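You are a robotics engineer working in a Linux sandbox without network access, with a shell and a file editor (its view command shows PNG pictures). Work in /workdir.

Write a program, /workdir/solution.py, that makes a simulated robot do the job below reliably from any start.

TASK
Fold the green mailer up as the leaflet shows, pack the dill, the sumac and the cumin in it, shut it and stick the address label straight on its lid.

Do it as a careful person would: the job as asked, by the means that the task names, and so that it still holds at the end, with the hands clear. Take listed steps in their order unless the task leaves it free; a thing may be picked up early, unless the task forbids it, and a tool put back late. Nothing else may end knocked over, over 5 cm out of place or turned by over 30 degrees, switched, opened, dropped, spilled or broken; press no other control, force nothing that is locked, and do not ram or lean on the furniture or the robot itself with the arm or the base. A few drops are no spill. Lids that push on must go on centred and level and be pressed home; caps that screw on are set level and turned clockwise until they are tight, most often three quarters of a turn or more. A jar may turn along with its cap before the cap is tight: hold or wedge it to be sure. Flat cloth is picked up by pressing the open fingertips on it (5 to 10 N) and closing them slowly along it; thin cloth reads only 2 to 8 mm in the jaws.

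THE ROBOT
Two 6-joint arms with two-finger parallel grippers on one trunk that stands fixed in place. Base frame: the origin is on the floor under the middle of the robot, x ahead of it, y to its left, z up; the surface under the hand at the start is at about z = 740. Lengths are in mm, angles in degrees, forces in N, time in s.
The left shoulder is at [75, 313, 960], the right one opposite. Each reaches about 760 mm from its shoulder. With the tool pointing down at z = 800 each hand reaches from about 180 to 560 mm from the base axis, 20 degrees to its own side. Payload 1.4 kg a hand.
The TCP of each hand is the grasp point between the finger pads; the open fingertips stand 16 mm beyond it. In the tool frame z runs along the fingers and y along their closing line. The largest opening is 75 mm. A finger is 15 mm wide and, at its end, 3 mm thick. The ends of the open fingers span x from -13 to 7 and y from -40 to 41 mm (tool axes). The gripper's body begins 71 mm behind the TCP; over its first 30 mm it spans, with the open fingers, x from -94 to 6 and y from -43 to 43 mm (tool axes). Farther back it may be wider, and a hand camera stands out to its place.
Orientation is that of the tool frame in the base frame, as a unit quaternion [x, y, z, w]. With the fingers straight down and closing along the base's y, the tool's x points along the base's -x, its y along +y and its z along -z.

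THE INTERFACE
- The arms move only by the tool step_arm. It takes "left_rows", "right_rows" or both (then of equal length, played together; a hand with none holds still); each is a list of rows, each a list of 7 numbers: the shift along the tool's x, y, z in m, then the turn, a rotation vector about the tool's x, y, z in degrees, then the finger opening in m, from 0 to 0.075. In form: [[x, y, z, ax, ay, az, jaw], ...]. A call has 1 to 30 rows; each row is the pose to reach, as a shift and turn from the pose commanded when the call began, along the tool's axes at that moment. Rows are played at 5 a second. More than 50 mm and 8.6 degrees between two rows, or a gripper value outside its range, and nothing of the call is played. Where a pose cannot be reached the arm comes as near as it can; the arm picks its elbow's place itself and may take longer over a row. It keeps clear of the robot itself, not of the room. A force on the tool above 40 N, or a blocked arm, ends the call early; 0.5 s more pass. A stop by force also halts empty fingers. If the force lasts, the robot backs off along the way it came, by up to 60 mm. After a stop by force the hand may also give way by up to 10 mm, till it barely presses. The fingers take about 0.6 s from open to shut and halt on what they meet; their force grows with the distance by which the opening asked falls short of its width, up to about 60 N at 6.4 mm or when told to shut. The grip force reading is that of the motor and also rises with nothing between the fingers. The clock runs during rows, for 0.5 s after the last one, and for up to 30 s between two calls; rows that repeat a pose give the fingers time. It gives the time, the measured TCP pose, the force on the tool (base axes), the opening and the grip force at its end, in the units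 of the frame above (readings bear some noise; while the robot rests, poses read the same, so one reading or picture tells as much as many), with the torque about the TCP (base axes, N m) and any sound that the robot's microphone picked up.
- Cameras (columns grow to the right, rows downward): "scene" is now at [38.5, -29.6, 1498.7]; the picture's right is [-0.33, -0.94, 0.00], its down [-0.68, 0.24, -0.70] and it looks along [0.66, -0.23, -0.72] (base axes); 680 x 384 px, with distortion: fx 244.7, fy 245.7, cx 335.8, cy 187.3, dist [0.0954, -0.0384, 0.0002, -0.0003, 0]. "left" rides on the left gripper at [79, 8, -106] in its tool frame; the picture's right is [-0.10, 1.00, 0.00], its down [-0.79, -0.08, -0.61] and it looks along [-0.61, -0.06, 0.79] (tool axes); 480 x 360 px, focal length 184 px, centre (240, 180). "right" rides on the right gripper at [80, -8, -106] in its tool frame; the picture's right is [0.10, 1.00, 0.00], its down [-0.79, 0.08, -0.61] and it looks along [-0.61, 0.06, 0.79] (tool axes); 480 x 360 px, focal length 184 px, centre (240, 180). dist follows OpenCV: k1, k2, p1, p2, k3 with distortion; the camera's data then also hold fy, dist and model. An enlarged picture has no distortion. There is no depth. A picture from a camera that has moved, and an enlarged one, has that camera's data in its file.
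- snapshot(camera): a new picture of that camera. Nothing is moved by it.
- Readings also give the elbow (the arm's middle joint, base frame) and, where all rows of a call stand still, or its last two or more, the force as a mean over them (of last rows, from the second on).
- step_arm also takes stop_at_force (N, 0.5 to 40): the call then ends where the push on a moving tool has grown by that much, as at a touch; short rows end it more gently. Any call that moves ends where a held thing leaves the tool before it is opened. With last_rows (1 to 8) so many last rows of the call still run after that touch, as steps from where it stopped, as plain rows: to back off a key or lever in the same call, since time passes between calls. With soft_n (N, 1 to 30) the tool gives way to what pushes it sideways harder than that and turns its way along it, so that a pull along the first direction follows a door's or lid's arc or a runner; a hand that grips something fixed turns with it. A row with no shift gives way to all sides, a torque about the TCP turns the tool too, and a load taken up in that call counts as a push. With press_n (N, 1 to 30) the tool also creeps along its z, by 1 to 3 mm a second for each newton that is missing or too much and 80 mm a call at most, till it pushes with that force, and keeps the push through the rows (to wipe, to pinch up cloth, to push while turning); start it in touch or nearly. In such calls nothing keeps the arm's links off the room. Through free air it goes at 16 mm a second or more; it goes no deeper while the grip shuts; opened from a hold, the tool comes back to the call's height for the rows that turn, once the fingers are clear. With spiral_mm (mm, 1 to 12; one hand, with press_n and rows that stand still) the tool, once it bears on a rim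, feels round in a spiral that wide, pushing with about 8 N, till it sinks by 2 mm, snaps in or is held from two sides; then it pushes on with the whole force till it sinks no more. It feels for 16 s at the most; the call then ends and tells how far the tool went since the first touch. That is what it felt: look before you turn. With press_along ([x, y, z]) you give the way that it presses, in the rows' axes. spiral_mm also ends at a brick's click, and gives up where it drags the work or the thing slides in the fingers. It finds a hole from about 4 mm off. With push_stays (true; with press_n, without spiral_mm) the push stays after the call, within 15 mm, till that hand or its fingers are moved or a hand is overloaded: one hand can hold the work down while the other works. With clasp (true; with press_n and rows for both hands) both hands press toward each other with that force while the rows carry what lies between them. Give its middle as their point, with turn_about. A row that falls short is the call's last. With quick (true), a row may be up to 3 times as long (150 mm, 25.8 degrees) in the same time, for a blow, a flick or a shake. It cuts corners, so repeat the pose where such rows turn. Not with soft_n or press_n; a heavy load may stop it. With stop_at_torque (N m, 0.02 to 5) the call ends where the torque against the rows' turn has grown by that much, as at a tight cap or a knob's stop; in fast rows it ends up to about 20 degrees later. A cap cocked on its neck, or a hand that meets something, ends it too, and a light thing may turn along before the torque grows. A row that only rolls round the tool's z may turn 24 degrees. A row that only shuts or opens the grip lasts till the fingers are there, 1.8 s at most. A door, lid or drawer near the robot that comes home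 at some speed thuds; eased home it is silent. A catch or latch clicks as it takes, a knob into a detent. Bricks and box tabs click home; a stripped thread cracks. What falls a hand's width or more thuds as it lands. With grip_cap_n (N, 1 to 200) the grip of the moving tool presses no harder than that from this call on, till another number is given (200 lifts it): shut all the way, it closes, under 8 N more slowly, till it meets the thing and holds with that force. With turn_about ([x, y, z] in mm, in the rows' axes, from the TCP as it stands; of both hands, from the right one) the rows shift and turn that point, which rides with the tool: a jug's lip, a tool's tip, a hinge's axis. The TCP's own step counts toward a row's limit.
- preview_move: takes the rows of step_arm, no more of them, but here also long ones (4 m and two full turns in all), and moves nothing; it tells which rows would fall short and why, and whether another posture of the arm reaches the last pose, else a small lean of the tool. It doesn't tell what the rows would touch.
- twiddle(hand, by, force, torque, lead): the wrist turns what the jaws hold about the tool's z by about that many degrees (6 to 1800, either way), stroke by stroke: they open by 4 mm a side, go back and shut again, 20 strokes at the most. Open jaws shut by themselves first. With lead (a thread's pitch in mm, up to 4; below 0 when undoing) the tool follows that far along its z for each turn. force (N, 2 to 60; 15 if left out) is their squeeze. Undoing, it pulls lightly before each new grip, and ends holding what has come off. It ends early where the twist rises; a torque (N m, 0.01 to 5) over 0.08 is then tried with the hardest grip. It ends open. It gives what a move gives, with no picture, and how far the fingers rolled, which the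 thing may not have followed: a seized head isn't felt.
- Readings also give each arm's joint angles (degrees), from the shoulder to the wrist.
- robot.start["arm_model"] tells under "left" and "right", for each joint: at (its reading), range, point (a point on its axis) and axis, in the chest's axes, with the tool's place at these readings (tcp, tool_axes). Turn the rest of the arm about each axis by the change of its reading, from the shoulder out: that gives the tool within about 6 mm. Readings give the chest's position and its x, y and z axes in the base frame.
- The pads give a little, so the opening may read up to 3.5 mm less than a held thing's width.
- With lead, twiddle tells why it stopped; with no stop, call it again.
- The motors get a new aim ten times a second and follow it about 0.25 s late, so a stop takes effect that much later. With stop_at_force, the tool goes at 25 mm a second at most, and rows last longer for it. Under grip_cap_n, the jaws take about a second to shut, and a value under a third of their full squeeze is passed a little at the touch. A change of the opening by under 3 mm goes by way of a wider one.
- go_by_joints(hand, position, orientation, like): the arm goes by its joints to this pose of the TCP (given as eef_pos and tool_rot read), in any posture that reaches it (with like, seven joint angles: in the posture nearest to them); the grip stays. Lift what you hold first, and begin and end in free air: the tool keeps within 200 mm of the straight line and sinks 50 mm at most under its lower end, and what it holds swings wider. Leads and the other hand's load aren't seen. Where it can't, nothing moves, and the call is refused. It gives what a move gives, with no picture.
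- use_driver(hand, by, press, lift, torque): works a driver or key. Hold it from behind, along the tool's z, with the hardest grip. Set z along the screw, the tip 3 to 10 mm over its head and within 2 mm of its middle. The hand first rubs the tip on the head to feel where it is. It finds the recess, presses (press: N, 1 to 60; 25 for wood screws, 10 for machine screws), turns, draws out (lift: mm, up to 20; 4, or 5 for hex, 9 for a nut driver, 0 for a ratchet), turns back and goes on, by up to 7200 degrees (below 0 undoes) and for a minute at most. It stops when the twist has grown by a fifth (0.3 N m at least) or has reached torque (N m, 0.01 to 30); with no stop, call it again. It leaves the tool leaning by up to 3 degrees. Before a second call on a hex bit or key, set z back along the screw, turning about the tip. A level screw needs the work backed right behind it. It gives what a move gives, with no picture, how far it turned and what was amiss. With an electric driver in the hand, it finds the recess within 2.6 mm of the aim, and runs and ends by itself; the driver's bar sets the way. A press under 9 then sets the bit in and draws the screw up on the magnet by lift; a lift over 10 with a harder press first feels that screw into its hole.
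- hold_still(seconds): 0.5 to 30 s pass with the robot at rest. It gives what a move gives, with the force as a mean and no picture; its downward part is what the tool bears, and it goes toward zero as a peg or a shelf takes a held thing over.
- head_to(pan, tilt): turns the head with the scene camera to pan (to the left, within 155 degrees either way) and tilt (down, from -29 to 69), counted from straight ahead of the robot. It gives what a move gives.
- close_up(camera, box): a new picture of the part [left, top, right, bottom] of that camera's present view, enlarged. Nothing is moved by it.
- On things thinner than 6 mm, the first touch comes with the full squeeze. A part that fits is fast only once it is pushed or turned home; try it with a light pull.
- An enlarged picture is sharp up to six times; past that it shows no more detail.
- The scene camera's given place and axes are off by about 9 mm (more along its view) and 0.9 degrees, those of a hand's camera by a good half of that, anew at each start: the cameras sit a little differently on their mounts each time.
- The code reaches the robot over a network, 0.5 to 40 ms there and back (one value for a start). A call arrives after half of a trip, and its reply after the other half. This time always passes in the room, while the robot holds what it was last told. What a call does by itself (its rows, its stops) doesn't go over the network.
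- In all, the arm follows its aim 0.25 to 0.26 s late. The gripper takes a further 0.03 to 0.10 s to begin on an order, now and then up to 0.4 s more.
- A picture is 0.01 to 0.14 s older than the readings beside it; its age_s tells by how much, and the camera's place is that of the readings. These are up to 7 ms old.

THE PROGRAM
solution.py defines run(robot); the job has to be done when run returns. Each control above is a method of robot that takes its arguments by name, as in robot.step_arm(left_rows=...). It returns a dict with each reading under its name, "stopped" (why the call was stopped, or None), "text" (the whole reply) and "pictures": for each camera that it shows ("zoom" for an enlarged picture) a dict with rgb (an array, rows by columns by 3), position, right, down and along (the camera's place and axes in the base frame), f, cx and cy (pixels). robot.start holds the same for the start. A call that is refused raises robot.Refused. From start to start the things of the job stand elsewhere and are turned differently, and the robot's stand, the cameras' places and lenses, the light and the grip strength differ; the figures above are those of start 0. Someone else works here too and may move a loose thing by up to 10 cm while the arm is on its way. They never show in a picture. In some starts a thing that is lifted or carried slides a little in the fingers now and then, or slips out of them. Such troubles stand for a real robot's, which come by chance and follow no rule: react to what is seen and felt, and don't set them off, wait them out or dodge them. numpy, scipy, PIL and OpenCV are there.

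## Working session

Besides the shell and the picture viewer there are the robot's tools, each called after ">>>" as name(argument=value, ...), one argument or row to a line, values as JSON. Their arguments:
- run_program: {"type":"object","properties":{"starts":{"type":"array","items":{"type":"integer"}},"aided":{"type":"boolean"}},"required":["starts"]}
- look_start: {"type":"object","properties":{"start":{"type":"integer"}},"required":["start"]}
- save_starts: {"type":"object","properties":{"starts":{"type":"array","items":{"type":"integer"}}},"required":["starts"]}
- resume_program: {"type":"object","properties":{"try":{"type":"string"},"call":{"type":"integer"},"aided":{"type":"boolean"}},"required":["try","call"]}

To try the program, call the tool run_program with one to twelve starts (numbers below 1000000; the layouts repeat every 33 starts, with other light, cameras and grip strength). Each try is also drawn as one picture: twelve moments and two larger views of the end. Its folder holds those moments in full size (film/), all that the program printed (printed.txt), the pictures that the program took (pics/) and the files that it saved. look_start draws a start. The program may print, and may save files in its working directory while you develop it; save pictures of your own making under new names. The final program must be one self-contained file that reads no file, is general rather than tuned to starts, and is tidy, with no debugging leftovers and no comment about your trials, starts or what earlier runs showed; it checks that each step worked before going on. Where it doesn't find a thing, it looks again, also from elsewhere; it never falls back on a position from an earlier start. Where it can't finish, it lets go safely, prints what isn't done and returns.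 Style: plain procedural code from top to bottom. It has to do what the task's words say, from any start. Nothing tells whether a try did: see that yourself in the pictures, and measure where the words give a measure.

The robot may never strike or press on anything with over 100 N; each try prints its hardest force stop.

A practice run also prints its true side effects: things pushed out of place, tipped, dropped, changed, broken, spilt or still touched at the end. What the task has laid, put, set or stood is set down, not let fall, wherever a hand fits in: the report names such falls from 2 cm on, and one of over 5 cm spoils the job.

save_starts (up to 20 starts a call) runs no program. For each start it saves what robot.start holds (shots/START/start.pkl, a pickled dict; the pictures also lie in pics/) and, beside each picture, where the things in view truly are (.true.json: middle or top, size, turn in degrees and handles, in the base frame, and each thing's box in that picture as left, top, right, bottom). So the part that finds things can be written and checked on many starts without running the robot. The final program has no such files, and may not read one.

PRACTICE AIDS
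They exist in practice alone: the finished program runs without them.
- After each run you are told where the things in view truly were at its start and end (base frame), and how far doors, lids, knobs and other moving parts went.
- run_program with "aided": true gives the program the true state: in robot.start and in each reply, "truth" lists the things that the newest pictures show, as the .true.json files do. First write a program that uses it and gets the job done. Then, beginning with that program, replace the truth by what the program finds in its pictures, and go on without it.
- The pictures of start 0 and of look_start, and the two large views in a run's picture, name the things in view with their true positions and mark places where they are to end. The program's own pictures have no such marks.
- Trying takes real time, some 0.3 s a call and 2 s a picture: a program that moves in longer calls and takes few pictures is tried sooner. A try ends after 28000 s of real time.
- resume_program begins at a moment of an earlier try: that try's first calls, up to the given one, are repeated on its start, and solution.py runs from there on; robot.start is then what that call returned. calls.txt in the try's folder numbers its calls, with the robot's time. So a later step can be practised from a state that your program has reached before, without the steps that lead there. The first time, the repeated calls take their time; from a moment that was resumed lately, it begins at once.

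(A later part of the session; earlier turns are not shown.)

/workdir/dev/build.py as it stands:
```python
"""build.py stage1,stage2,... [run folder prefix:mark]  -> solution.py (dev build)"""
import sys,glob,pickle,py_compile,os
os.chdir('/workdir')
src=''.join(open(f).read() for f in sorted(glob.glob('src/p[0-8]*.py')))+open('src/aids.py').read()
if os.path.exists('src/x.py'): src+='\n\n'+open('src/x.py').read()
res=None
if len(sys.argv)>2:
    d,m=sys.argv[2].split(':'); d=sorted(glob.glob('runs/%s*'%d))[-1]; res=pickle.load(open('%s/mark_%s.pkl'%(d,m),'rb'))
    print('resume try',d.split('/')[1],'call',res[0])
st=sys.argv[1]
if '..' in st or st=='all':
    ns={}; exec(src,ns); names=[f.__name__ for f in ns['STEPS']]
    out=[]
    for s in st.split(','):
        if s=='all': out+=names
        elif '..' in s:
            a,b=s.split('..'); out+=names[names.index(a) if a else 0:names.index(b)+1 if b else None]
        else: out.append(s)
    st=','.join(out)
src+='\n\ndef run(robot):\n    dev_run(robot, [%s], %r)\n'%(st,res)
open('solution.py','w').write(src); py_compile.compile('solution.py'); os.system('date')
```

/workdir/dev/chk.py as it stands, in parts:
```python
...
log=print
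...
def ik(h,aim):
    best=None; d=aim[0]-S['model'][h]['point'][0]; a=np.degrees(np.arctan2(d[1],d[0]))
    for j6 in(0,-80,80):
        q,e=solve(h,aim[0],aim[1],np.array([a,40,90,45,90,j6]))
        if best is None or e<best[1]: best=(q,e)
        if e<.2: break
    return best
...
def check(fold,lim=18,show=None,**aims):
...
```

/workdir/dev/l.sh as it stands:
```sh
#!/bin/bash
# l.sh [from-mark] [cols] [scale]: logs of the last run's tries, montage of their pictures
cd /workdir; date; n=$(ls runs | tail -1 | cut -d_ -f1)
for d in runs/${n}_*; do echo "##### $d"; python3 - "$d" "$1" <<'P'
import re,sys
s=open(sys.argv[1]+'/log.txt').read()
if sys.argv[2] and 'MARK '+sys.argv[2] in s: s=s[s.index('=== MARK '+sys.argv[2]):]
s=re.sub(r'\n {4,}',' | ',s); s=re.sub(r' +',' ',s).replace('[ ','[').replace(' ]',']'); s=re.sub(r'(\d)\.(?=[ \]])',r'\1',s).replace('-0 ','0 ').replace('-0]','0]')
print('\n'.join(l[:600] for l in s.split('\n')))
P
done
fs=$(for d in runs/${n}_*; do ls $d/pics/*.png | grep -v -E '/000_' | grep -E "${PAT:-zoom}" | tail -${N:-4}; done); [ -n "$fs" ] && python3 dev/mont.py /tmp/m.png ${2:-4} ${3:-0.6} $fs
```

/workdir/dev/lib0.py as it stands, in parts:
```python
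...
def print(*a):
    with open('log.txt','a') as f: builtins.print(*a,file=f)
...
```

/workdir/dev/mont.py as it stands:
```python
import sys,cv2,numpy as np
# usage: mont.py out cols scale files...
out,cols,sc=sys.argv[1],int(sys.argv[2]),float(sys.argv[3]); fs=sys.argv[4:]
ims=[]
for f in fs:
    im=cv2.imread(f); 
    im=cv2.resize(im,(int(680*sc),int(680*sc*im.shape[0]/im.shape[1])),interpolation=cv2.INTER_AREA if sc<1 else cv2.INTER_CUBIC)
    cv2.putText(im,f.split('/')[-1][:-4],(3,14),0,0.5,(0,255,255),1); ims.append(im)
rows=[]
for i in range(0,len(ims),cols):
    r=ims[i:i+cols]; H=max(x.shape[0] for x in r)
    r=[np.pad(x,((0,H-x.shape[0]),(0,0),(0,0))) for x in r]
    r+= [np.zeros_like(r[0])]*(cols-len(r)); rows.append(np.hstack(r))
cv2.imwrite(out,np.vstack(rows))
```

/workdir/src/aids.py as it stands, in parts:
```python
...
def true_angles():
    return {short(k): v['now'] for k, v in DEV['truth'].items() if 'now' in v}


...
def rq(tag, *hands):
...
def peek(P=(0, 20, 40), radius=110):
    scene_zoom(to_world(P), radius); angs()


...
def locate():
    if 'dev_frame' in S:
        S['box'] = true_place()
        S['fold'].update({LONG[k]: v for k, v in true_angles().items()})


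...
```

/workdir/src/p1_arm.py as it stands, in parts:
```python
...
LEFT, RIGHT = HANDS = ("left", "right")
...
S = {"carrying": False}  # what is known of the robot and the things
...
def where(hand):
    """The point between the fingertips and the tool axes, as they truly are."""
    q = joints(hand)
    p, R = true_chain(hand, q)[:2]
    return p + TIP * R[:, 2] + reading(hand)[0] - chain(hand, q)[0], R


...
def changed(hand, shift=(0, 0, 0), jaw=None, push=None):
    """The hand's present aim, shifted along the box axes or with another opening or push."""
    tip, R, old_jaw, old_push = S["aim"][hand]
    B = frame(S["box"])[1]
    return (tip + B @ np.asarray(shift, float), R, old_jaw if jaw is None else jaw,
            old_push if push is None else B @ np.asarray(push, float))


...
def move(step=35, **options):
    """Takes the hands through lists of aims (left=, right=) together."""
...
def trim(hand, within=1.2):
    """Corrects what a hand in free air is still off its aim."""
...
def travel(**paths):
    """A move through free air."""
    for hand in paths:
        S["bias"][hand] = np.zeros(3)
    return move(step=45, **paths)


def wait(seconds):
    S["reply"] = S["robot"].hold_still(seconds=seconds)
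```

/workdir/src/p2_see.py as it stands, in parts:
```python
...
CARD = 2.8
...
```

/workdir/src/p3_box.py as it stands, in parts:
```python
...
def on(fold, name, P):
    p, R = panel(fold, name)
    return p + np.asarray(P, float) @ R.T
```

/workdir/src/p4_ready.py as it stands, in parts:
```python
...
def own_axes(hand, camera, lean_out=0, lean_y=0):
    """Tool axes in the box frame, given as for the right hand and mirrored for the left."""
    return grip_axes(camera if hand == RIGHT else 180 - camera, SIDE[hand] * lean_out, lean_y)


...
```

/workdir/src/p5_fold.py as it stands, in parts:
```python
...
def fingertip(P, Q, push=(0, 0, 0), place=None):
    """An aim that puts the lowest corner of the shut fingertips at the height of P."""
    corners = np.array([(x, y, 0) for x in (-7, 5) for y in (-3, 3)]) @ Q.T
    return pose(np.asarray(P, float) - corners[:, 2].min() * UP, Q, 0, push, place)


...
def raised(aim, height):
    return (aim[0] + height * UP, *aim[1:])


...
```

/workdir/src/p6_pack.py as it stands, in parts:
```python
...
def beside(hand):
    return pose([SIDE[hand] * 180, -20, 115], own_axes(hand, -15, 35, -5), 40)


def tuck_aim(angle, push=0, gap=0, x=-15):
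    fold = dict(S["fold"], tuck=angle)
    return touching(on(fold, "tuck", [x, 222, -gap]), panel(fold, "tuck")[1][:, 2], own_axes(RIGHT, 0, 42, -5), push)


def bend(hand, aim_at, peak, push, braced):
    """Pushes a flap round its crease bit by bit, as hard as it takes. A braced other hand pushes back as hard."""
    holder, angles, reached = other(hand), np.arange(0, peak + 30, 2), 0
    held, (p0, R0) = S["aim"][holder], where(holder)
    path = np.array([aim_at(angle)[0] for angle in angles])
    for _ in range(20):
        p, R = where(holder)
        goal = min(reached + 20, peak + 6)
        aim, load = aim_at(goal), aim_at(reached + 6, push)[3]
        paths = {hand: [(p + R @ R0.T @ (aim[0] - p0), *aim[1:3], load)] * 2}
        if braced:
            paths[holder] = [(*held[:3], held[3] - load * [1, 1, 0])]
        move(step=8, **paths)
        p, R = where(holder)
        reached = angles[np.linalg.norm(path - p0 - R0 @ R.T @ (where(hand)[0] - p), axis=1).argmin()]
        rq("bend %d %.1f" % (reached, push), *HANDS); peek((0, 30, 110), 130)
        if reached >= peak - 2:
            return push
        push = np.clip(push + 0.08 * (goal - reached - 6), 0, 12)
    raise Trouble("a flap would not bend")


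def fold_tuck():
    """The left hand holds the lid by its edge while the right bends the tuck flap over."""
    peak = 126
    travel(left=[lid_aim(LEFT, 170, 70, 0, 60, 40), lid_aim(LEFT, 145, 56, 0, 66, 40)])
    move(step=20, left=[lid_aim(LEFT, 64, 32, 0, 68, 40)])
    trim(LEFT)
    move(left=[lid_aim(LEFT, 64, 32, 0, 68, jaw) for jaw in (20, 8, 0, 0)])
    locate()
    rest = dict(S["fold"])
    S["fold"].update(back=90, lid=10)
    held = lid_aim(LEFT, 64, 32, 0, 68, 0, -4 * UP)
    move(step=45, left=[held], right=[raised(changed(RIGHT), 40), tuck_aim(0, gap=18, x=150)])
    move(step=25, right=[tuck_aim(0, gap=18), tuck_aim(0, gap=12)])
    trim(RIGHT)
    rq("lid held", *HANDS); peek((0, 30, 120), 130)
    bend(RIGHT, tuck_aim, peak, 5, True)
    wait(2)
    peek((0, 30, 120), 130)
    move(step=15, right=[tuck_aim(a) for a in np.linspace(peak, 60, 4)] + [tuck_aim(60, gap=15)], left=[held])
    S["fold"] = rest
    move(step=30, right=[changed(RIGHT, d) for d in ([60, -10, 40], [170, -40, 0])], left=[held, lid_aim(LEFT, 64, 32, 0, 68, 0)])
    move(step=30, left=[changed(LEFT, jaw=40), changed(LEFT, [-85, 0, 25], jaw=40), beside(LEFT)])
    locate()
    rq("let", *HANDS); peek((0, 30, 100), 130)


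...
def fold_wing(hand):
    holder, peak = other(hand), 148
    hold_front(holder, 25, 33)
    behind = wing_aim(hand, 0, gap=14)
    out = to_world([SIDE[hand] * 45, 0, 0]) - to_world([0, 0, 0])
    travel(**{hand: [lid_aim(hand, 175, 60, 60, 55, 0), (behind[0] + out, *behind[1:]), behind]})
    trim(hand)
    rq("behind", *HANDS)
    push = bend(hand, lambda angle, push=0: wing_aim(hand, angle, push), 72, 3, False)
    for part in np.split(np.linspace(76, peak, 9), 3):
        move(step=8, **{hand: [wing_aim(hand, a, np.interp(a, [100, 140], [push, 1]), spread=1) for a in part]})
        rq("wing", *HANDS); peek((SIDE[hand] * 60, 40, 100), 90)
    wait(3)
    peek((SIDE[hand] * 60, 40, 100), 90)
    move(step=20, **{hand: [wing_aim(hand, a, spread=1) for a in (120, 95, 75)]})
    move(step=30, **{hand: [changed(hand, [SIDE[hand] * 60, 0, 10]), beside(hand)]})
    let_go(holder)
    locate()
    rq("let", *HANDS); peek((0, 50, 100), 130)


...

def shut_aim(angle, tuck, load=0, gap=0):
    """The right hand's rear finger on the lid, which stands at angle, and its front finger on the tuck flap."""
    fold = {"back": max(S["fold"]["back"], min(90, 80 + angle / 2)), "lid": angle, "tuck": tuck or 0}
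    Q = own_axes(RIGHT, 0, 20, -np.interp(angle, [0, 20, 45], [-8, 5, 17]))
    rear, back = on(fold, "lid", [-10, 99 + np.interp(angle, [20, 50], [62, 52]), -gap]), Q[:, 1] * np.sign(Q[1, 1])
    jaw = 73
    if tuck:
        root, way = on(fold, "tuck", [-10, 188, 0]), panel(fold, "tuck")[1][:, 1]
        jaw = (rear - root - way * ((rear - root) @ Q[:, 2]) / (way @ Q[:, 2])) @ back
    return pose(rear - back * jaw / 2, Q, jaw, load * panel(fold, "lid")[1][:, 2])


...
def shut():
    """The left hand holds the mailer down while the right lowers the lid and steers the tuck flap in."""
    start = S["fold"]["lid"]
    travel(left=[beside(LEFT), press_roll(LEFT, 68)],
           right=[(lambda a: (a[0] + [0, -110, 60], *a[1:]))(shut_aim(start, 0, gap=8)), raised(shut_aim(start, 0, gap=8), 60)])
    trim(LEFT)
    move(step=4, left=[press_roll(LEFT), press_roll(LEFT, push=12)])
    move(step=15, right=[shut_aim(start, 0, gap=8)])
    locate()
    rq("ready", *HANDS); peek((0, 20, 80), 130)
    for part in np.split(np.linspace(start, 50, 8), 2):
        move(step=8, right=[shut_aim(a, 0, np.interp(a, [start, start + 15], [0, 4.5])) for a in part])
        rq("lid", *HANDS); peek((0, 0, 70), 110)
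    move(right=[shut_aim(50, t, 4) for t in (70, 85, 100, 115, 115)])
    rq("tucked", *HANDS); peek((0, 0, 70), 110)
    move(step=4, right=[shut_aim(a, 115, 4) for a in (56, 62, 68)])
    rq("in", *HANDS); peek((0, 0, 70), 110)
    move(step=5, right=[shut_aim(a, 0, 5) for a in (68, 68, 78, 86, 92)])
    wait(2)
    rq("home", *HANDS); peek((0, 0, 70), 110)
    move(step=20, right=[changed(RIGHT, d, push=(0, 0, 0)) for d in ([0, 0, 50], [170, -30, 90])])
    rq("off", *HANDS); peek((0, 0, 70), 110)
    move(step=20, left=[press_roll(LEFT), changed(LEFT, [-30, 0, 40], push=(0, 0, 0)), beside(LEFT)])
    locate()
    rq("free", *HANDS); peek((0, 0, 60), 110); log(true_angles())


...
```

```bash
cd /workdir; N=12 dev/l.sh "" 4 0.55 | cut -c1-230 | sed 's/op2\.[0-9] g5[0-9]//g; s/| off\[[-0-9 ]*\]//g'
```

```text
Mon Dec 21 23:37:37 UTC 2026
##### runs/051_start27
#283 t472 lid held L[-65 34 84] e[-1 -7 -2] F[-2 1 3]  R[-15 41 177] e[0 0 -1] F[-3 6 1] | riw=99 rwt=80 row=90 rfe=89 rbe=89 liw=97 lwt=82 lfe=89 low=90 lbe=89 bw=86 fw=86 lid=12 box[389 31 -85] off[-1 -10 1] | off[-1 -1
#285 t473 bend 30 5.0 L[-66 38 84] e[-2 -3 -1] F[-3 -4 2]  R[-12 15 171] e[3 -4 -3] F[-2 9 2] | lid=14 tuck=8 box[392 30 -87] off[1 -7 -1] 
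#287 t475 bend 36 3.7 L[-65 37 84] e[-1 -4 -2] F[-3 -3 3]  R[-15 12 165] e[0 6 3] F[0 7 5] r[3 1 0] | bw=88 tuck=13 off[1 -6 -1] 
#289 t476 bend 40 4.4 L[-65 37 83] e[-1 -4 -2] F[-3 -4 2]  R[-16 11 163] e[-1 9 4] F[1 5 5] r[3 1 0] | tuck=15 off[1 -6 -1] 
#291 t477 bend 44 5.2 L[-65 38 84] e[-1 -3 -2] F[-1 -8 0]  R[-16 10 161] e[-1 10 5] F[1 6 7] r[4 1 0]  
#293 t478 bend 48 6.0 L[-65 37 83] e[-1 -4 -2] F[-2 -6 2]  R[-16 10 158] e[-1 10 4] F[1 4 7] r[4 1 0] | tuck=17 off[1 -6 -1] 
#295 t479 bend 50 6.8 L[-65 37 83] e[-1 -4 -2] F[-1 -7 3]  R[-16 10 156] e[-1 12 5] F[2 5 9] r[4 1 0]  
#297 t480 bend 52 7.7 L[-65 37 83] e[-1 -4 -2] F[-2 -7 2]  R[-16 10 155] e[-2 12 5] F[0 6 10] r[4 1 0]  
#299 t481 bend 56 8.7 L[-66 38 83] e[-2 -3 -2] F[-1 -11 3]  R[-16 11 153] e[-1 13 4] F[2 4 9] r[4 1 0] | tuck=19 off[1 -6 -1] 
#301 t482 bend 62 9.5 L[-65 37 83] e[-1 -4 -2] F[-3 -10 3]  R[-16 12 149] e[-1 15 3] F[2 5 10] r[5 1 0] | tuck=21 off[2 -6 -1] 
#303 t483 bend 68 10.1 L[-65 37 83] e[-1 -4 -2] F[-2 -8 3]  R[-16 14 146] e[-1 17 4] F[1 6 11] r[5 1 -1]  
#305 t484 bend 76 10.8 L[-65 36 83] e[-1 -5 -2] F[-3 -4 4]  R[-15 16 143] e[0 19 4] F[0 6 12] r[6 0 -1] | tuck=23 off[2 -6 -1] 
#307 t485 bend 86 11.2 L[-64 36 84] e[0 -5 -2] F[-3 -3 2]  R[-14 17 140] e[0 21 6] F[2 5 16] r[6 0 -1]  
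#309 t486 bend 102 11.6 L[-64 35 84] e[0 -6 -2] F[-1 -1 2]  R[-13 18 138] e[2 21 9] F[5 -1 23] r[6 0 -1] | tuck=25 off[2 -6 -1] 
#311 t487 bend 154 11.4 L[-63 32 84] e[1 -9 -2] F[-1 0 6]  R[-11 28 126] e[3 27 5] F[0 0 11] r[7 0 -2] | bw=91 lid=11 tuck=31 off[2 -6 -1]  
#317 t497 let L[-178 -26 114] e[3 -1 -1] F[0 3 -1] op40.1 g0 R[158 -45 171] e[3 -6 -1] F[-1 1 0] | lid=-4 tuck=15 box[404 30 -86]
=== MARK fold_tuck 318 t497
#324 t504 hold L[-27 -48 31] e[-1 0 -2] F[4 3 8]  | fw=89 lid=-1
#325 t506 behind L[-28 -48 31] e[-2 0 -2] F[0 -1 3]  R[116 62 101] e[-1 -1 1] F[1 5 -2]
#326 t508 bend 18 3.0 L[-28 -49 31] e[-2 -1 -2] F[0 0 4]  R[115 26 101] e[-1 0 2] F[0 6 -2] | rwg=16 | lid=7
#328 t509 bend 38 2.7 L[-28 -49 31] e[-2 -1 -2] F[0 -2 5]  R[111 15 101] e[-2 0 2] F[2 6 -2] | fw=91 rwg=32 z2 tilt3 | z2 tilt3
#330 t511 bend 60 2.2 L[-28 -49 31] e[-2 -1 -2] F[-1 -1 5]  R[103 9 102] e[-2 1 3] F[2 7 -3] | rwg=53 z2 tilt2 | z2 tilt2
#332 t512 bend 78 1.6 L[-28 -49 31] e[-2 -1 -2] F[-2 -1 6]  R[92 8 100] e[-1 1 4] F[3 0 3] | rwg=76
#334 t514 wing L[-28 -49 31] e[-2 -1 -2] F[-1 -1 5]  R[82 28 98] e[-3 -3 4] F[2 -2 2] op45.4 g0 | fw=89 lid=0 rwg=95 off[-1 -2 -1] 
#336 t515 wing L[-28 -49 31] e[-2 -1 -2] F[0 -1 6]  R[67 29 93] e[-1 -2 3] F[2 -1 2] op32.5 g0 | rwg=122 off[-1 -2 -1] 
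#338 t516 wing L[-28 -49 31] e[-3 -1 -2] F[0 -1 5]  R[51 36 92] e[-2 0 3] F[1 0 3] op21.3 g0 | lid=-2 rwg=153 off[-1 -2 -1] 
#345 t527 let L[-108 -49 109] e[-4 -5 -4] F[1 2 -1] op39.5 g0 R[181 -19 117] e[-1 -4 2] F[0 4 -1] op40.8 g0 | rwg=88 box[401 31 -85]
=== MARK right_wing 346 t527
#351 t534 hold R[25 -49 31] e[0 0 -2] F[1 0 4] 
#355 t539 behind L[-117 64 99] e[0 0 0] F[-1 4 -1] R[25 -48 31] e[0 0 -2] F[0 0 5] 
#356 t540 bend 24 3.0 L[-116 25 99] e[0 -3 -1] F[-1 6 -1] R[25 -49 31] e[0 0 -2] F[1 -1 7]  | fw=91 lwg=18 z2 tilt2 | z2 tilt2
#358 t542 bend 48 2.2 L[-110 11 100] e[0 -3 0] F[-2 4 -2] R[25 -49 31] e[0 0 -2] F[1 1 6]  | lwg=43 z2 tilt2 | z2 tilt2
#360 t543 bend 68 1.4 L[-100 8 98] e[0 -1 0] F[-3 5 0] R[25 -48 31] e[0 0 -2] F[0 0 6]  | lwg=63 z2 tilt2 | z2 tilt2
#362 t544 bend 78 0.9 L[-94 9 97] e[-1 0 0] F[-3 1 2] R[25 -48 31] e[0 0 -2] F[0 0 5]  | lwg=73
#364 t546 wing L[-85 27 94] e[-1 -5 -1] F[-3 0 2] op45.2 g1 R[25 -48 31] e[0 0 -2] F[0 -1 5]  | lwg=90
#366 t547 wing L[-68 30 90] e[0 -2 0] F[-2 -1 1] op32.8 g0 R[25 -49 31] e[0 0 -2] F[1 0 7]  | lwg=119
#368 t548 wing L[-53 34 89] e[0 -2 0] F[-2 -3 2] op21.3 g0 R[25 -49 31] e[0 0 -2] F[0 -1 5]  | lwg=150
#375 t560 let L[-180 -24 113] e[0 -5 -2] F[-1 1 -1] op40.2 g0 R[107 -52 112] e[2 -5 -1] F[-1 4 -1] op39.6 g0 | lwg=85
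=== MARK left_wing 376 t560
UNREACH right [-9.1 19.7 180.8] [41.7 64.8 15 86 69.1 -53.1] 30.7
TROUBLE a pose is out of the right arm's reach
```

```bash
cd /workdir; python3 - <<'E'
s=open('src/p6_pack.py').read()
for a,b in (("held, (p0, R0) = S[\"aim\"][holder], where(holder)","held = S[\"aim\"][holder]\n    p0, R0 = held[:2]"),
 ("goal = min(reached + 20, peak + 6)","goal = min(reached + np.interp(reached, [20, 60], [14, 22]), peak + 6)"),
 ("aim_at(reached + 6, push)[3]","aim_at(reached - np.interp(reached, [20, 60], [8, -6]), push)[3]"),
 ("0.08 * (goal - reached - 6)","0.1 * (goal - reached - 3)"),
 ("[x, 222, -gap]","[x, 226, -gap]"),("peak, 5, True","peak, 6, True"),("own_axes(RIGHT, 0, 42, -5), push)","own_axes(RIGHT, 0, 42, -12), push)"),
 ("-np.interp(angle, [0, 20, 45], [-8, 5, 17])","-np.interp(angle, [10, 45], [4, 17])"),
 ("def shut_aim(angle, tuck, load=0, gap=0):","def shut_aim(angle, tuck, load=0, gap=0, x=-10):"),
 ("\"lid\", [-10, 99 +","\"lid\", [x, 99 +"),("\"tuck\", [-10, 188, 0]","\"tuck\", [x, 188, 0]"),
 ("right=[(lambda a: (a[0] + [0, -110, 60], *a[1:]))(shut_aim(start, 0, gap=8)), raised(shut_aim(start, 0, gap=8), 60)])","right=[beside(RIGHT), shut_aim(start, 0, gap=14, x=190)])"),
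 ("move(step=15, right=[shut_aim(start, 0, gap=8)])","move(step=30, right=[shut_aim(start, 0, gap=14)])")):
    assert a in s,a; s=s.replace(a,b)
open('src/p6_pack.py','w').write(s)
E
python3 dev/build.py fold_tuck..shut 046_start27:pack
```

```text
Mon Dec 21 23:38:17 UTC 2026
resume try 046_start27 call 273
```

>>> resume_program(
  try="046_start27",
  call=273,
  aided=true,
)

```text
start 27: the program ran to its end; ended at 586 s after 117 calls; force stops 0; side effects: none; picture: runs/052_start27/film.png
truly, at the start (base frame, mm): green mailer middle [412.0, 40.0, 741.0], turned -95.0 degrees; dill middle [583.0, 469.0, 759.0], turned 109.0 degrees; green mailer inside top [416.0, 40.0, 743.0], turned -95.0 degrees; sumac middle [503.0, 441.0, 759.0], turned 109.0 degrees; cumin middle [422.0, 414.0, 759.0], turned 109.0 degrees; address label middle [474.0, -328.0, 815.0], turned -94.0 degrees; label feeder middle [521.0, -331.0, 777.0], turned -94.0 degrees; green mailer right inner wall middle [397.0, -138.0, 741.0], turned to 0.0 degrees (shut 90.0, open 0.0); green mailer right wall top middle [399.0, -109.0, 741.0], turned to -0.0 degrees (shut 90.0, open 0.0); white parcel board middle [503.0, 441.0, 744.0], turned 109.0 degrees; green mailer right outer wall middle [402.0, -79.0, 741.0], turned to -0.0 degrees (shut 90.0, open 0.0); green mailer right front ear middle [332.0, -63.0, 741.0], turned to -0.0 degrees (shut 90.0, open 0.0); green mailer right back ear middle [474.0, -75.0, 741.0], turned to 0.0 degrees (shut 90.0, open 0.0)
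truly, at the end (base frame, mm): green mailer middle [332.0, 7.0, 741.0], turned -108.0 degrees; dill middle [316.0, -36.0, 754.0], turned 9.0 degrees; green mailer inside top [336.0, 5.0, 743.0], turned -108.0 degrees; sumac middle [333.0, 4.0, 754.0], turned 10.0 degrees; cumin middle [353.0, 48.0, 754.0], turned 13.0 degrees; address label middle [474.0, -328.0, 815.0], turned -94.0 degrees; green mailer right lid wing middle [333.0, -87.0, 835.0], turned to 69.3 degrees (shut 90.0, open 0.0); green mailer right wall top middle [304.0, -79.0, 795.0], turned to 80.4 degrees (shut 90.0, open 0.0); green mailer right back ear middle [333.0, -89.0, 769.0], turned to 89.3 degrees (shut 90.0, open 0.0); green mailer right outer wall middle [303.0, -82.0, 768.0], turned to 89.5 degrees (shut 90.0, open 0.0); green mailer right inner wall middle [305.0, -75.0, 770.0], turned to 98.8 degrees (shut 90.0, open 0.0); green mailer tuck flap middle [348.0, 1.0, 887.0], turned to 68.1 degrees (shut 90.0, open 0.0); green mailer lid middle [377.0, -8.0, 838.0], turned to 19.2 degrees (shut 90.0, open 0.0); green mailer right front ear middle [279.0, -71.0, 766.0], turned to 89.4 degrees (shut 90.0, open 0.0); green mailer left wall top middle [360.0, 92.0, 795.0], turned to 82.0 degrees (shut 90.0, open 0.0); green mailer left lid wing middle [385.0, 77.0, 835.0], turned to 86.6 degrees (shut 90.0, open 0.0)
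truly, parts that move: green mailer right inner wall turns from 90 (shut) to 0 (open) degrees: 0 at the start, 0 to 98.8 on the way, 98.8 at the end; green mailer right wall top turns from 90 (shut) to 0 (open) degrees: -0 at the start, -0 to 80.4 on the way, 80.4 at the end; green mailer right outer wall turns from 90 (shut) to 0 (open) degrees: -0 at the start, -0 to 89.6 on the way, 89.5 at the end; green mailer right front ear turns from 90 (shut) to 0 (open) degrees: -0 at the start, -0 to 89.4 on the way, 89.4 at the end; green mailer right back ear turns from 90 (shut) to 0 (open) degrees: 0 at the start, 0 to 89.3 on the way, 89.3 at the end; green mailer left wall top turns from 90 (shut) to 0 (open) degrees: 82.3 at the start, 82 to 82.3 on the way, 82 at the end; green mailer left outer wall turns from 90 (shut) to 0 (open) degrees: 89.4 at the start, 89.4 to 90.5 on the way, 89.5 at the end; green mailer left lid wing turns from 90 (shut) to 0 (open) degrees: 0.1 at the start, 0.1 to 153.9 on the way, 86.6 at the end
```

```bash
cd /workdir; N=9 dev/l.sh "" 3 0.7 | sed 's/op2\.[0-9] g5[0-9]//g; s/| off\[[-0-9 ]*\]//g' | cut -c1-200 | sed '/MARK fold_tuck/,/MARK left_wing/{/ let /!d}'
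```

```text
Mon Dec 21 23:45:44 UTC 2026
##### runs/052_start27
#283 t472 lid held L[-65 33 83] e[-1 -8 -3] F[-1 1 2] op1.9 g58 R[-16 40 182] e[-1 0 0] F[-3 4 1] | riw=99 rwt=80 row=90 rfe=89 rbe=89 liw=97 lwt=82 lfe=89 low=90 lbe=89 bw=87 fw=86 lid=11 box[387 31 
#285 t474 bend 26 6.0 L[-65 41 85] e[-1 0 -1] F[-3 -3 1] r[3 0 0]  R[-14 10 174] e[3 -5 -3] F[-1 9 1] | lid=14 tuck=14 box[394 30 -87] off[1 -3 -1] z2 tilt1  z2 tilt1
#287 t475 bend 30 4.5 L[-65 40 83] e[-1 -1 -2] F[-2 -9 0] r[3 0 0]  R[-14 7 170] e[2 5 2] F[1 8 5] r[2 0 0] | bw=89 tuck=17 off[0 -2 -1] 
#289 t476 bend 32 5.3 L[-66 40 82] e[-2 -1 -3] F[-2 -3 0] r[3 0 0]  R[-15 6 168] e[1 7 4] F[1 8 6] r[3 0 0]  
#291 t477 bend 38 6.4 L[-66 40 82] e[-2 -1 -3] F[-2 -8 4] r[3 0 0]  R[-16 3 165] e[1 6 3] F[1 8 6] r[3 0 0] | tuck=24 off[0 -2 -1] 
#293 t478 bend 50 7.2 L[-66 40 82] e[-2 -1 -3] F[-1 -4 2] r[3 0 0]  R[-16 -1 160] e[1 4 2] F[-1 8 6] r[2 0 0] | tuck=37 off[0 -2 -1] 
#295 t479 bend 76 7.4 L[-66 40 82] e[-2 -1 -3] F[-1 -4 2] r[2 0 0]  R[-14 -13 145] e[2 -4 -3] F[0 2 6] | tuck=75 off[0 -2 -1] 
#297 t481 bend 106 6.5 L[-65 39 83] e[-1 -2 -3] F[0 2 1] r[2 0 0]  R[-11 -15 123] e[5 -5 -7] F[1 1 5] | tuck=109 off[0 -2 -1] 
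#299 t482 bend 132 5.4 L[-65 39 83] e[-1 -2 -2] F[1 1 3]  R[-7 -7 104] e[8 -5 -9] F[1 -6 2] | lid=12 tuck=122 box[397 29 -85]
#305 t492 let L[-177 -25 113] e[3 -1 -2] F[-1 3 1] op40.1 g0 R[157 -46 172] e[2 -4 -2] F[0 4 0] | lid=-3 tuck=54 box[401 30 -86]
#337 t525 let L[-108 -52 112] e[-4 -5 -1] F[2 2 -1] op39.6 g0 R[181 -21 116] e[0 -2 1] F[-1 2 0] op39.3 g0 | rwg=87
#367 t557 let L[-178 -24 115] e[2 -5 0] F[-1 2 -1] op40.5 g0 R[107 -51 111] e[2 -3 -2] F[-1 3 -1] op39.6 g0 | bw=90 lwg=87
#373 t565 ready L[-88 -11 59] e[0 -3 -1] F[-1 0 14] op49.5 g0 R[-11 25 116] e[-1 -2 3] F[4 -4 0] op72.7 g0
#375 t567 lid L[-89 -13 58] e[-1 -5 -2] F[-2 0 12] op49.5 g0 R[-6 -22 106] e[5 -11 -1] F[-2 6 1] r[-3 -1 0] op72.6 g1 | bw=92 lid=11 box[383 24 -97] off[7 -21 -12] 
#377 t569 lid L[-89 -14 56] e[-1 -6 -4] F[-1 0 12] op49.7 g0 R[-8 -31 78] e[4 -4 0] F[0 5 2] op72.7 g2 | lid=18 tuck=56 box[367 20 -105] off[10 -37 -20] 
#379 t571 tucked L[-90 -13 56] e[-2 -5 -4] F[-2 0 11] op49.5 g0 R[15 -39 79] e[26 -27 -4] F[2 -4 19] r[-6 -6 -1] op59.7 g54 | lid=8 tuck=62 box[334 28 -117] off[-1 -69 -32] 
#381 t573 in L[-90 -13 56] e[-2 -5 -4] F[-1 1 10] op49.5 g0 R[17 -40 73] e[28 -21 3] F[-5 -3 32] r[-4 -7 -1] op59.3 g53 | bw=82 lid=24 tuck=58 off[-1 -69 -32] 
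#384 t579 home L[-90 -13 56] e[-2 -5 -4] F[-2 1 11] op49.5 g0 R[-2 -40 51] e[10 0 8] F[5 -11 27] r[1 -3 -1] op74.3 g12 | lid=43 tuck=66 box[343 26 -111] off[2 -60 -26] 
 #386 TEXT stopped in row 4 (right hand): the held thing left the tool; the commanded pose is now the measured one
 #386 STOPPED stopped in row 4 (right hand): the held thing left the tool; the commanded pose is now the measured one
#387 t583 off L[-89 -13 59] e[-1 -5 -1] F[0 -2 1] op49.5 g0 R[159 -72 128] e[1 -2 -5] F[-2 3 0] op72.0 g0 | lid=29 rwg=69 tuck=68 box[340 3 -108] off[24 -65 -23] | lid=19 off[24 -65 -23]
#389 t586 free L[-199 -40 126] e[6 -2 11] F[0 -2 -2] r[3 -6 -1] op39.5 g0 R[127 45 128] e[2 -2 -5] F[-2 1 -1] op72.0 g0
{'riw': 98.8, 'rwt': 80.4, 'row': 89.5, 'rfe': 89.4, 'rbe': 89.3, 'liw': 97.1, 'lwt': 82.0, 'lfe': 89.4, 'low': 89.5, 'lbe': 89.3, 'bw': 80.7, 'fw': 89.9, 'lwg': 86.6, 'lid': 19.2, 'rwg': 69.3, 'tuck'
=== MARK shut 390 t586
```

View /tmp/m.png

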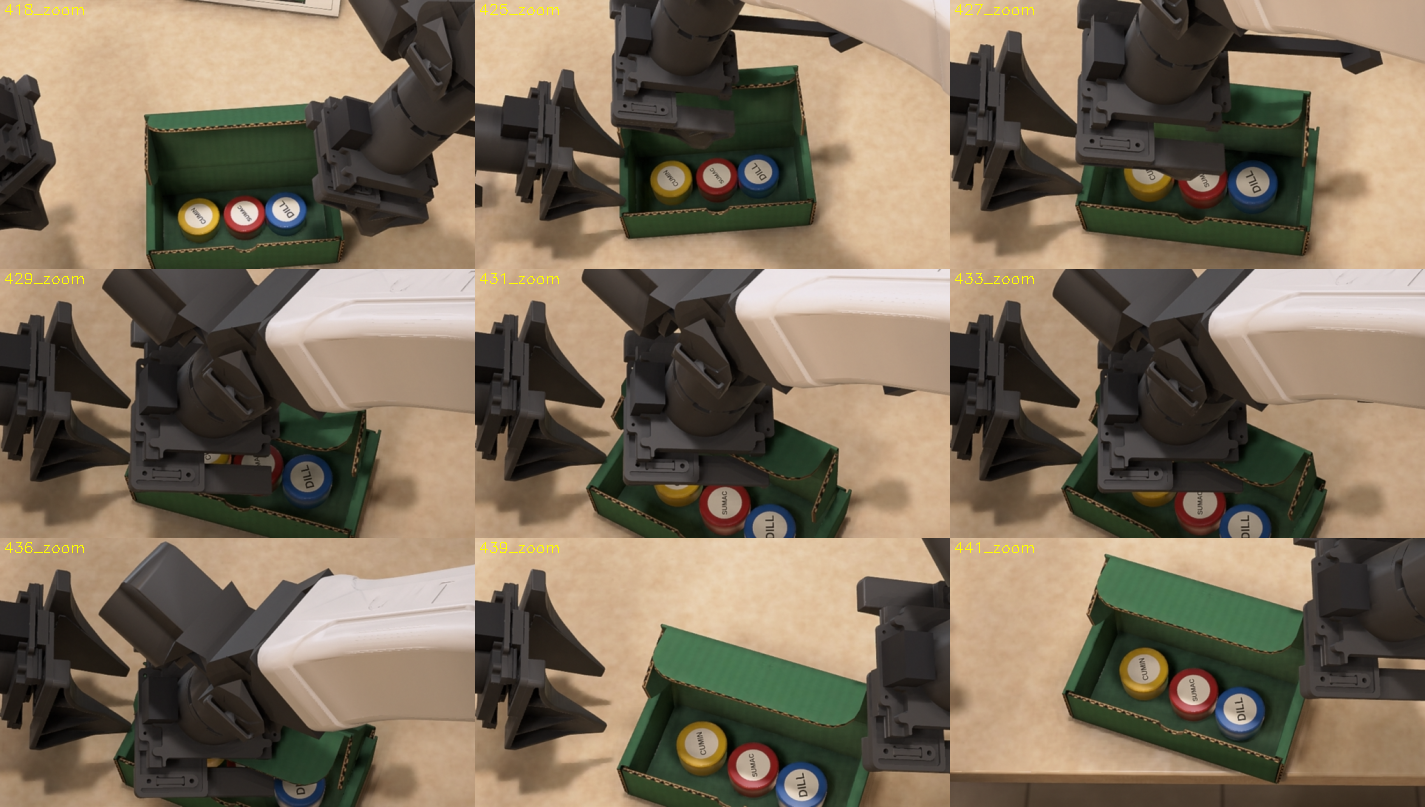

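```bash
cd /workdir; python3 - <<'E'
s=open('src/p6_pack.py').read()
s=s.replace("[8, -6]), push)[3]","[8, -6]), push * np.interp(reached, [35, 75], [1, 0.45]))[3]")
s=s.replace("np.interp(a, [100, 140], [push, 1])","np.interp(a, [100, 140], [1.5, 1])").replace("    push = bend(hand, lambda","    bend(hand, lambda").replace("            return push\n","            return\n")
a=s.index('def shut_aim'); b=s.index('STEPS =')
s=s[:a]+'''def ridge_aim(angle, load=1, gap=0):
    """The flat of the left fingers on the lid's top edge, with the lid at that angle from upright."""
    P = on({"back": 90, "lid": angle}, "lid", [-25, 188, CARD / 2]) + [0, -3, 2 + gap]
    down = np.interp(angle, [12, 20, 30, 40, 50, 65], [12, 10.5, 8, 5.6, 4, 3])
    return fingertip(P, own_axes(LEFT, -90, 58, 0), load * np.array([0, -np.interp(angle, [10, 25], [1.5, 0]), -down]))


def shut():
    """The left hand lowers the lid by its top edge while the right steers the tuck flap in."""
    start, halt = S["fold"]["lid"] + S["fold"]["back"] - 90, 50
    above = ridge_aim(start, 0, 55)
    travel(left=[raised(beside(LEFT), 60), above], right=[raised(beside(RIGHT), 20)])
    move(step=15, left=[ridge_aim(start, 0, 14)])
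    trim(LEFT)
    move(step=4, left=[ridge_aim(start, 0), ridge_aim(start, 0.5), ridge_aim(start)])
    rq("ready", *HANDS); peek((0, 20, 90), 130)
    for part in np.split(np.linspace(start, halt, 12), 3):
        move(step=5, left=[ridge_aim(a) for a in part])
        rq("lid", *HANDS); peek((0, 0, 80), 120)
    locate()
    S["fold"].update(back=90, lid=halt)
    tuck = S["fold"]["tuck"]
    travel(right=[tuck_aim(tuck, 0, 25, 130, 30), tuck_aim(tuck, 0, 18, 35, 30)])
    trim(RIGHT)
    move(step=7, right=[tuck_aim(a, np.interp(a, [tuck, 120], [0, 3]), 0, 35, 30) for a in np.linspace(tuck, 120, 6)])
    rq("tucked", *HANDS); peek((0, 0, 70), 110)
    paths = {LEFT: [], RIGHT: []}
    for angle in (55, 60, 65):
        S["fold"]["lid"] = angle
        paths[LEFT].append(ridge_aim(angle))
        paths[RIGHT].append(tuck_aim(116, 3, 0, 35, 26))
    move(step=4, **paths)
    rq("in", *HANDS); peek((0, 0, 70), 110)
    move(step=20, right=[changed(RIGHT, d, push=(0, 0, 0)) for d in ([0, -10, 3], [25, -25, 25])] + [beside(RIGHT)])
    rq("away", *HANDS); peek((0, 0, 70), 110)
    move(step=4, left=[ridge_aim(a) for a in (72, 80, 88)] + [ridge_aim(91, 3)])
    wait(3)
    rq("home", *HANDS); peek((0, 0, 70), 110)
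    move(step=20, left=[ridge_aim(90, 0), changed(LEFT, [-20, 0, 50], push=(0, 0, 0)), beside(LEFT)])
    locate()
    rq("free", *HANDS); peek((0, 0, 60), 110); log(true_angles())
    wait(10); peek((0, 0, 60), 110); log(true_angles())


'''+s[b:]
s=s.replace("def tuck_aim(angle, push=0, gap=0, x=-15):","def tuck_aim(angle, push=0, gap=0, x=-15, radius=38):").replace("[x, 226, -gap]","[x, 188 + radius, -gap]")
open('src/p6_pack.py','w').write(s)
E
cat > /tmp/c6.py <<'E'
exec(open('/workdir/dev/chk.py').read())
F={'back':90,'front':87,'lid':0,'tuck':70}
for h in HANDS: F.update({h+' outer':90,h+' top':82,h+' inner':98,h+' back ear':90,h+' front ear':90,h+' wing':87})
S['fold']=F
for box in ([415,40,-90],[372,-40,-90]):
  S['box']=np.array(box,float)
  print(ik(LEFT,ridge_aim(-5,0,55)),ik(LEFT,ridge_aim(90)))
  for lid,t in ((0,90),(50,70),(50,120),(65,116),(90,90)):
    F.update(lid=lid,tuck=t); print(lid,t,check(F,lim=8,left=ridge_aim(lid),right=tuck_aim(t,0,0,35,26 if lid>60 else 30) if 0<lid<80 else beside(RIGHT)))
E
python3 /tmp/c6.py; python3 dev/build.py fold_tuck..shut 046_start27:pack
```

```text
(array([10.1, 40.2, 75.1, 48.7, 33.4, 18.6]), np.float64(0.0030171715954545176)) (array([ 12.8,  38.8, 118.3,   3.9,  34.2,  23.2]), np.float64(0.003586370191366767))
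0 90 Ltipp-tuck 1, Ltipp-lid 2
50 70 Rtipm-tuck 0, Ltipp-tuck 1, Ltipp-lid 1
50 120 Rtipm-tuck 0, Ltipp-lid 1, Ltipp-tuck 2, Rfinm-tuck 5, Rfinm-lid 5
65 116 Rfinm-tuck -1, Rfinm-lid -0, Rtipm-tuck -0, Ltipp-lid 1, Ltipp-tuck 2, Rtipm-lid 3
90 90 Ltipp-lid 1, Ltipp-tuck 2, Ltipp-fw 2
(array([21.5, 32.3, 89.7, 27.3, 37.9, 36.6]), np.float64(0.006870537556961479)) (array([ 27.3,  36.6, 127.2, -19.5,  41.1,  44.3]), np.float64(0.04087387846243257))
0 90 Ltipp-tuck 1, Ltipp-lid 2
50 70 Rtipm-tuck 0, Ltipp-tuck 1, Ltipp-lid 1
50 120 Rtipm-tuck 0, Ltipp-lid 1, Ltipp-tuck 2, Rfinm-tuck 5, Rfinm-lid 5
65 116 Rfinm-tuck -1, Rfinm-lid -0, Rtipm-tuck -0, Ltipp-lid 1, Ltipp-tuck 2, Rtipm-lid 3
90 90 Ltipp-lid 1, Ltipp-tuck 2, Ltipp-fw 2
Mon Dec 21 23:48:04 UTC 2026
resume try 046_start27 call 273
```

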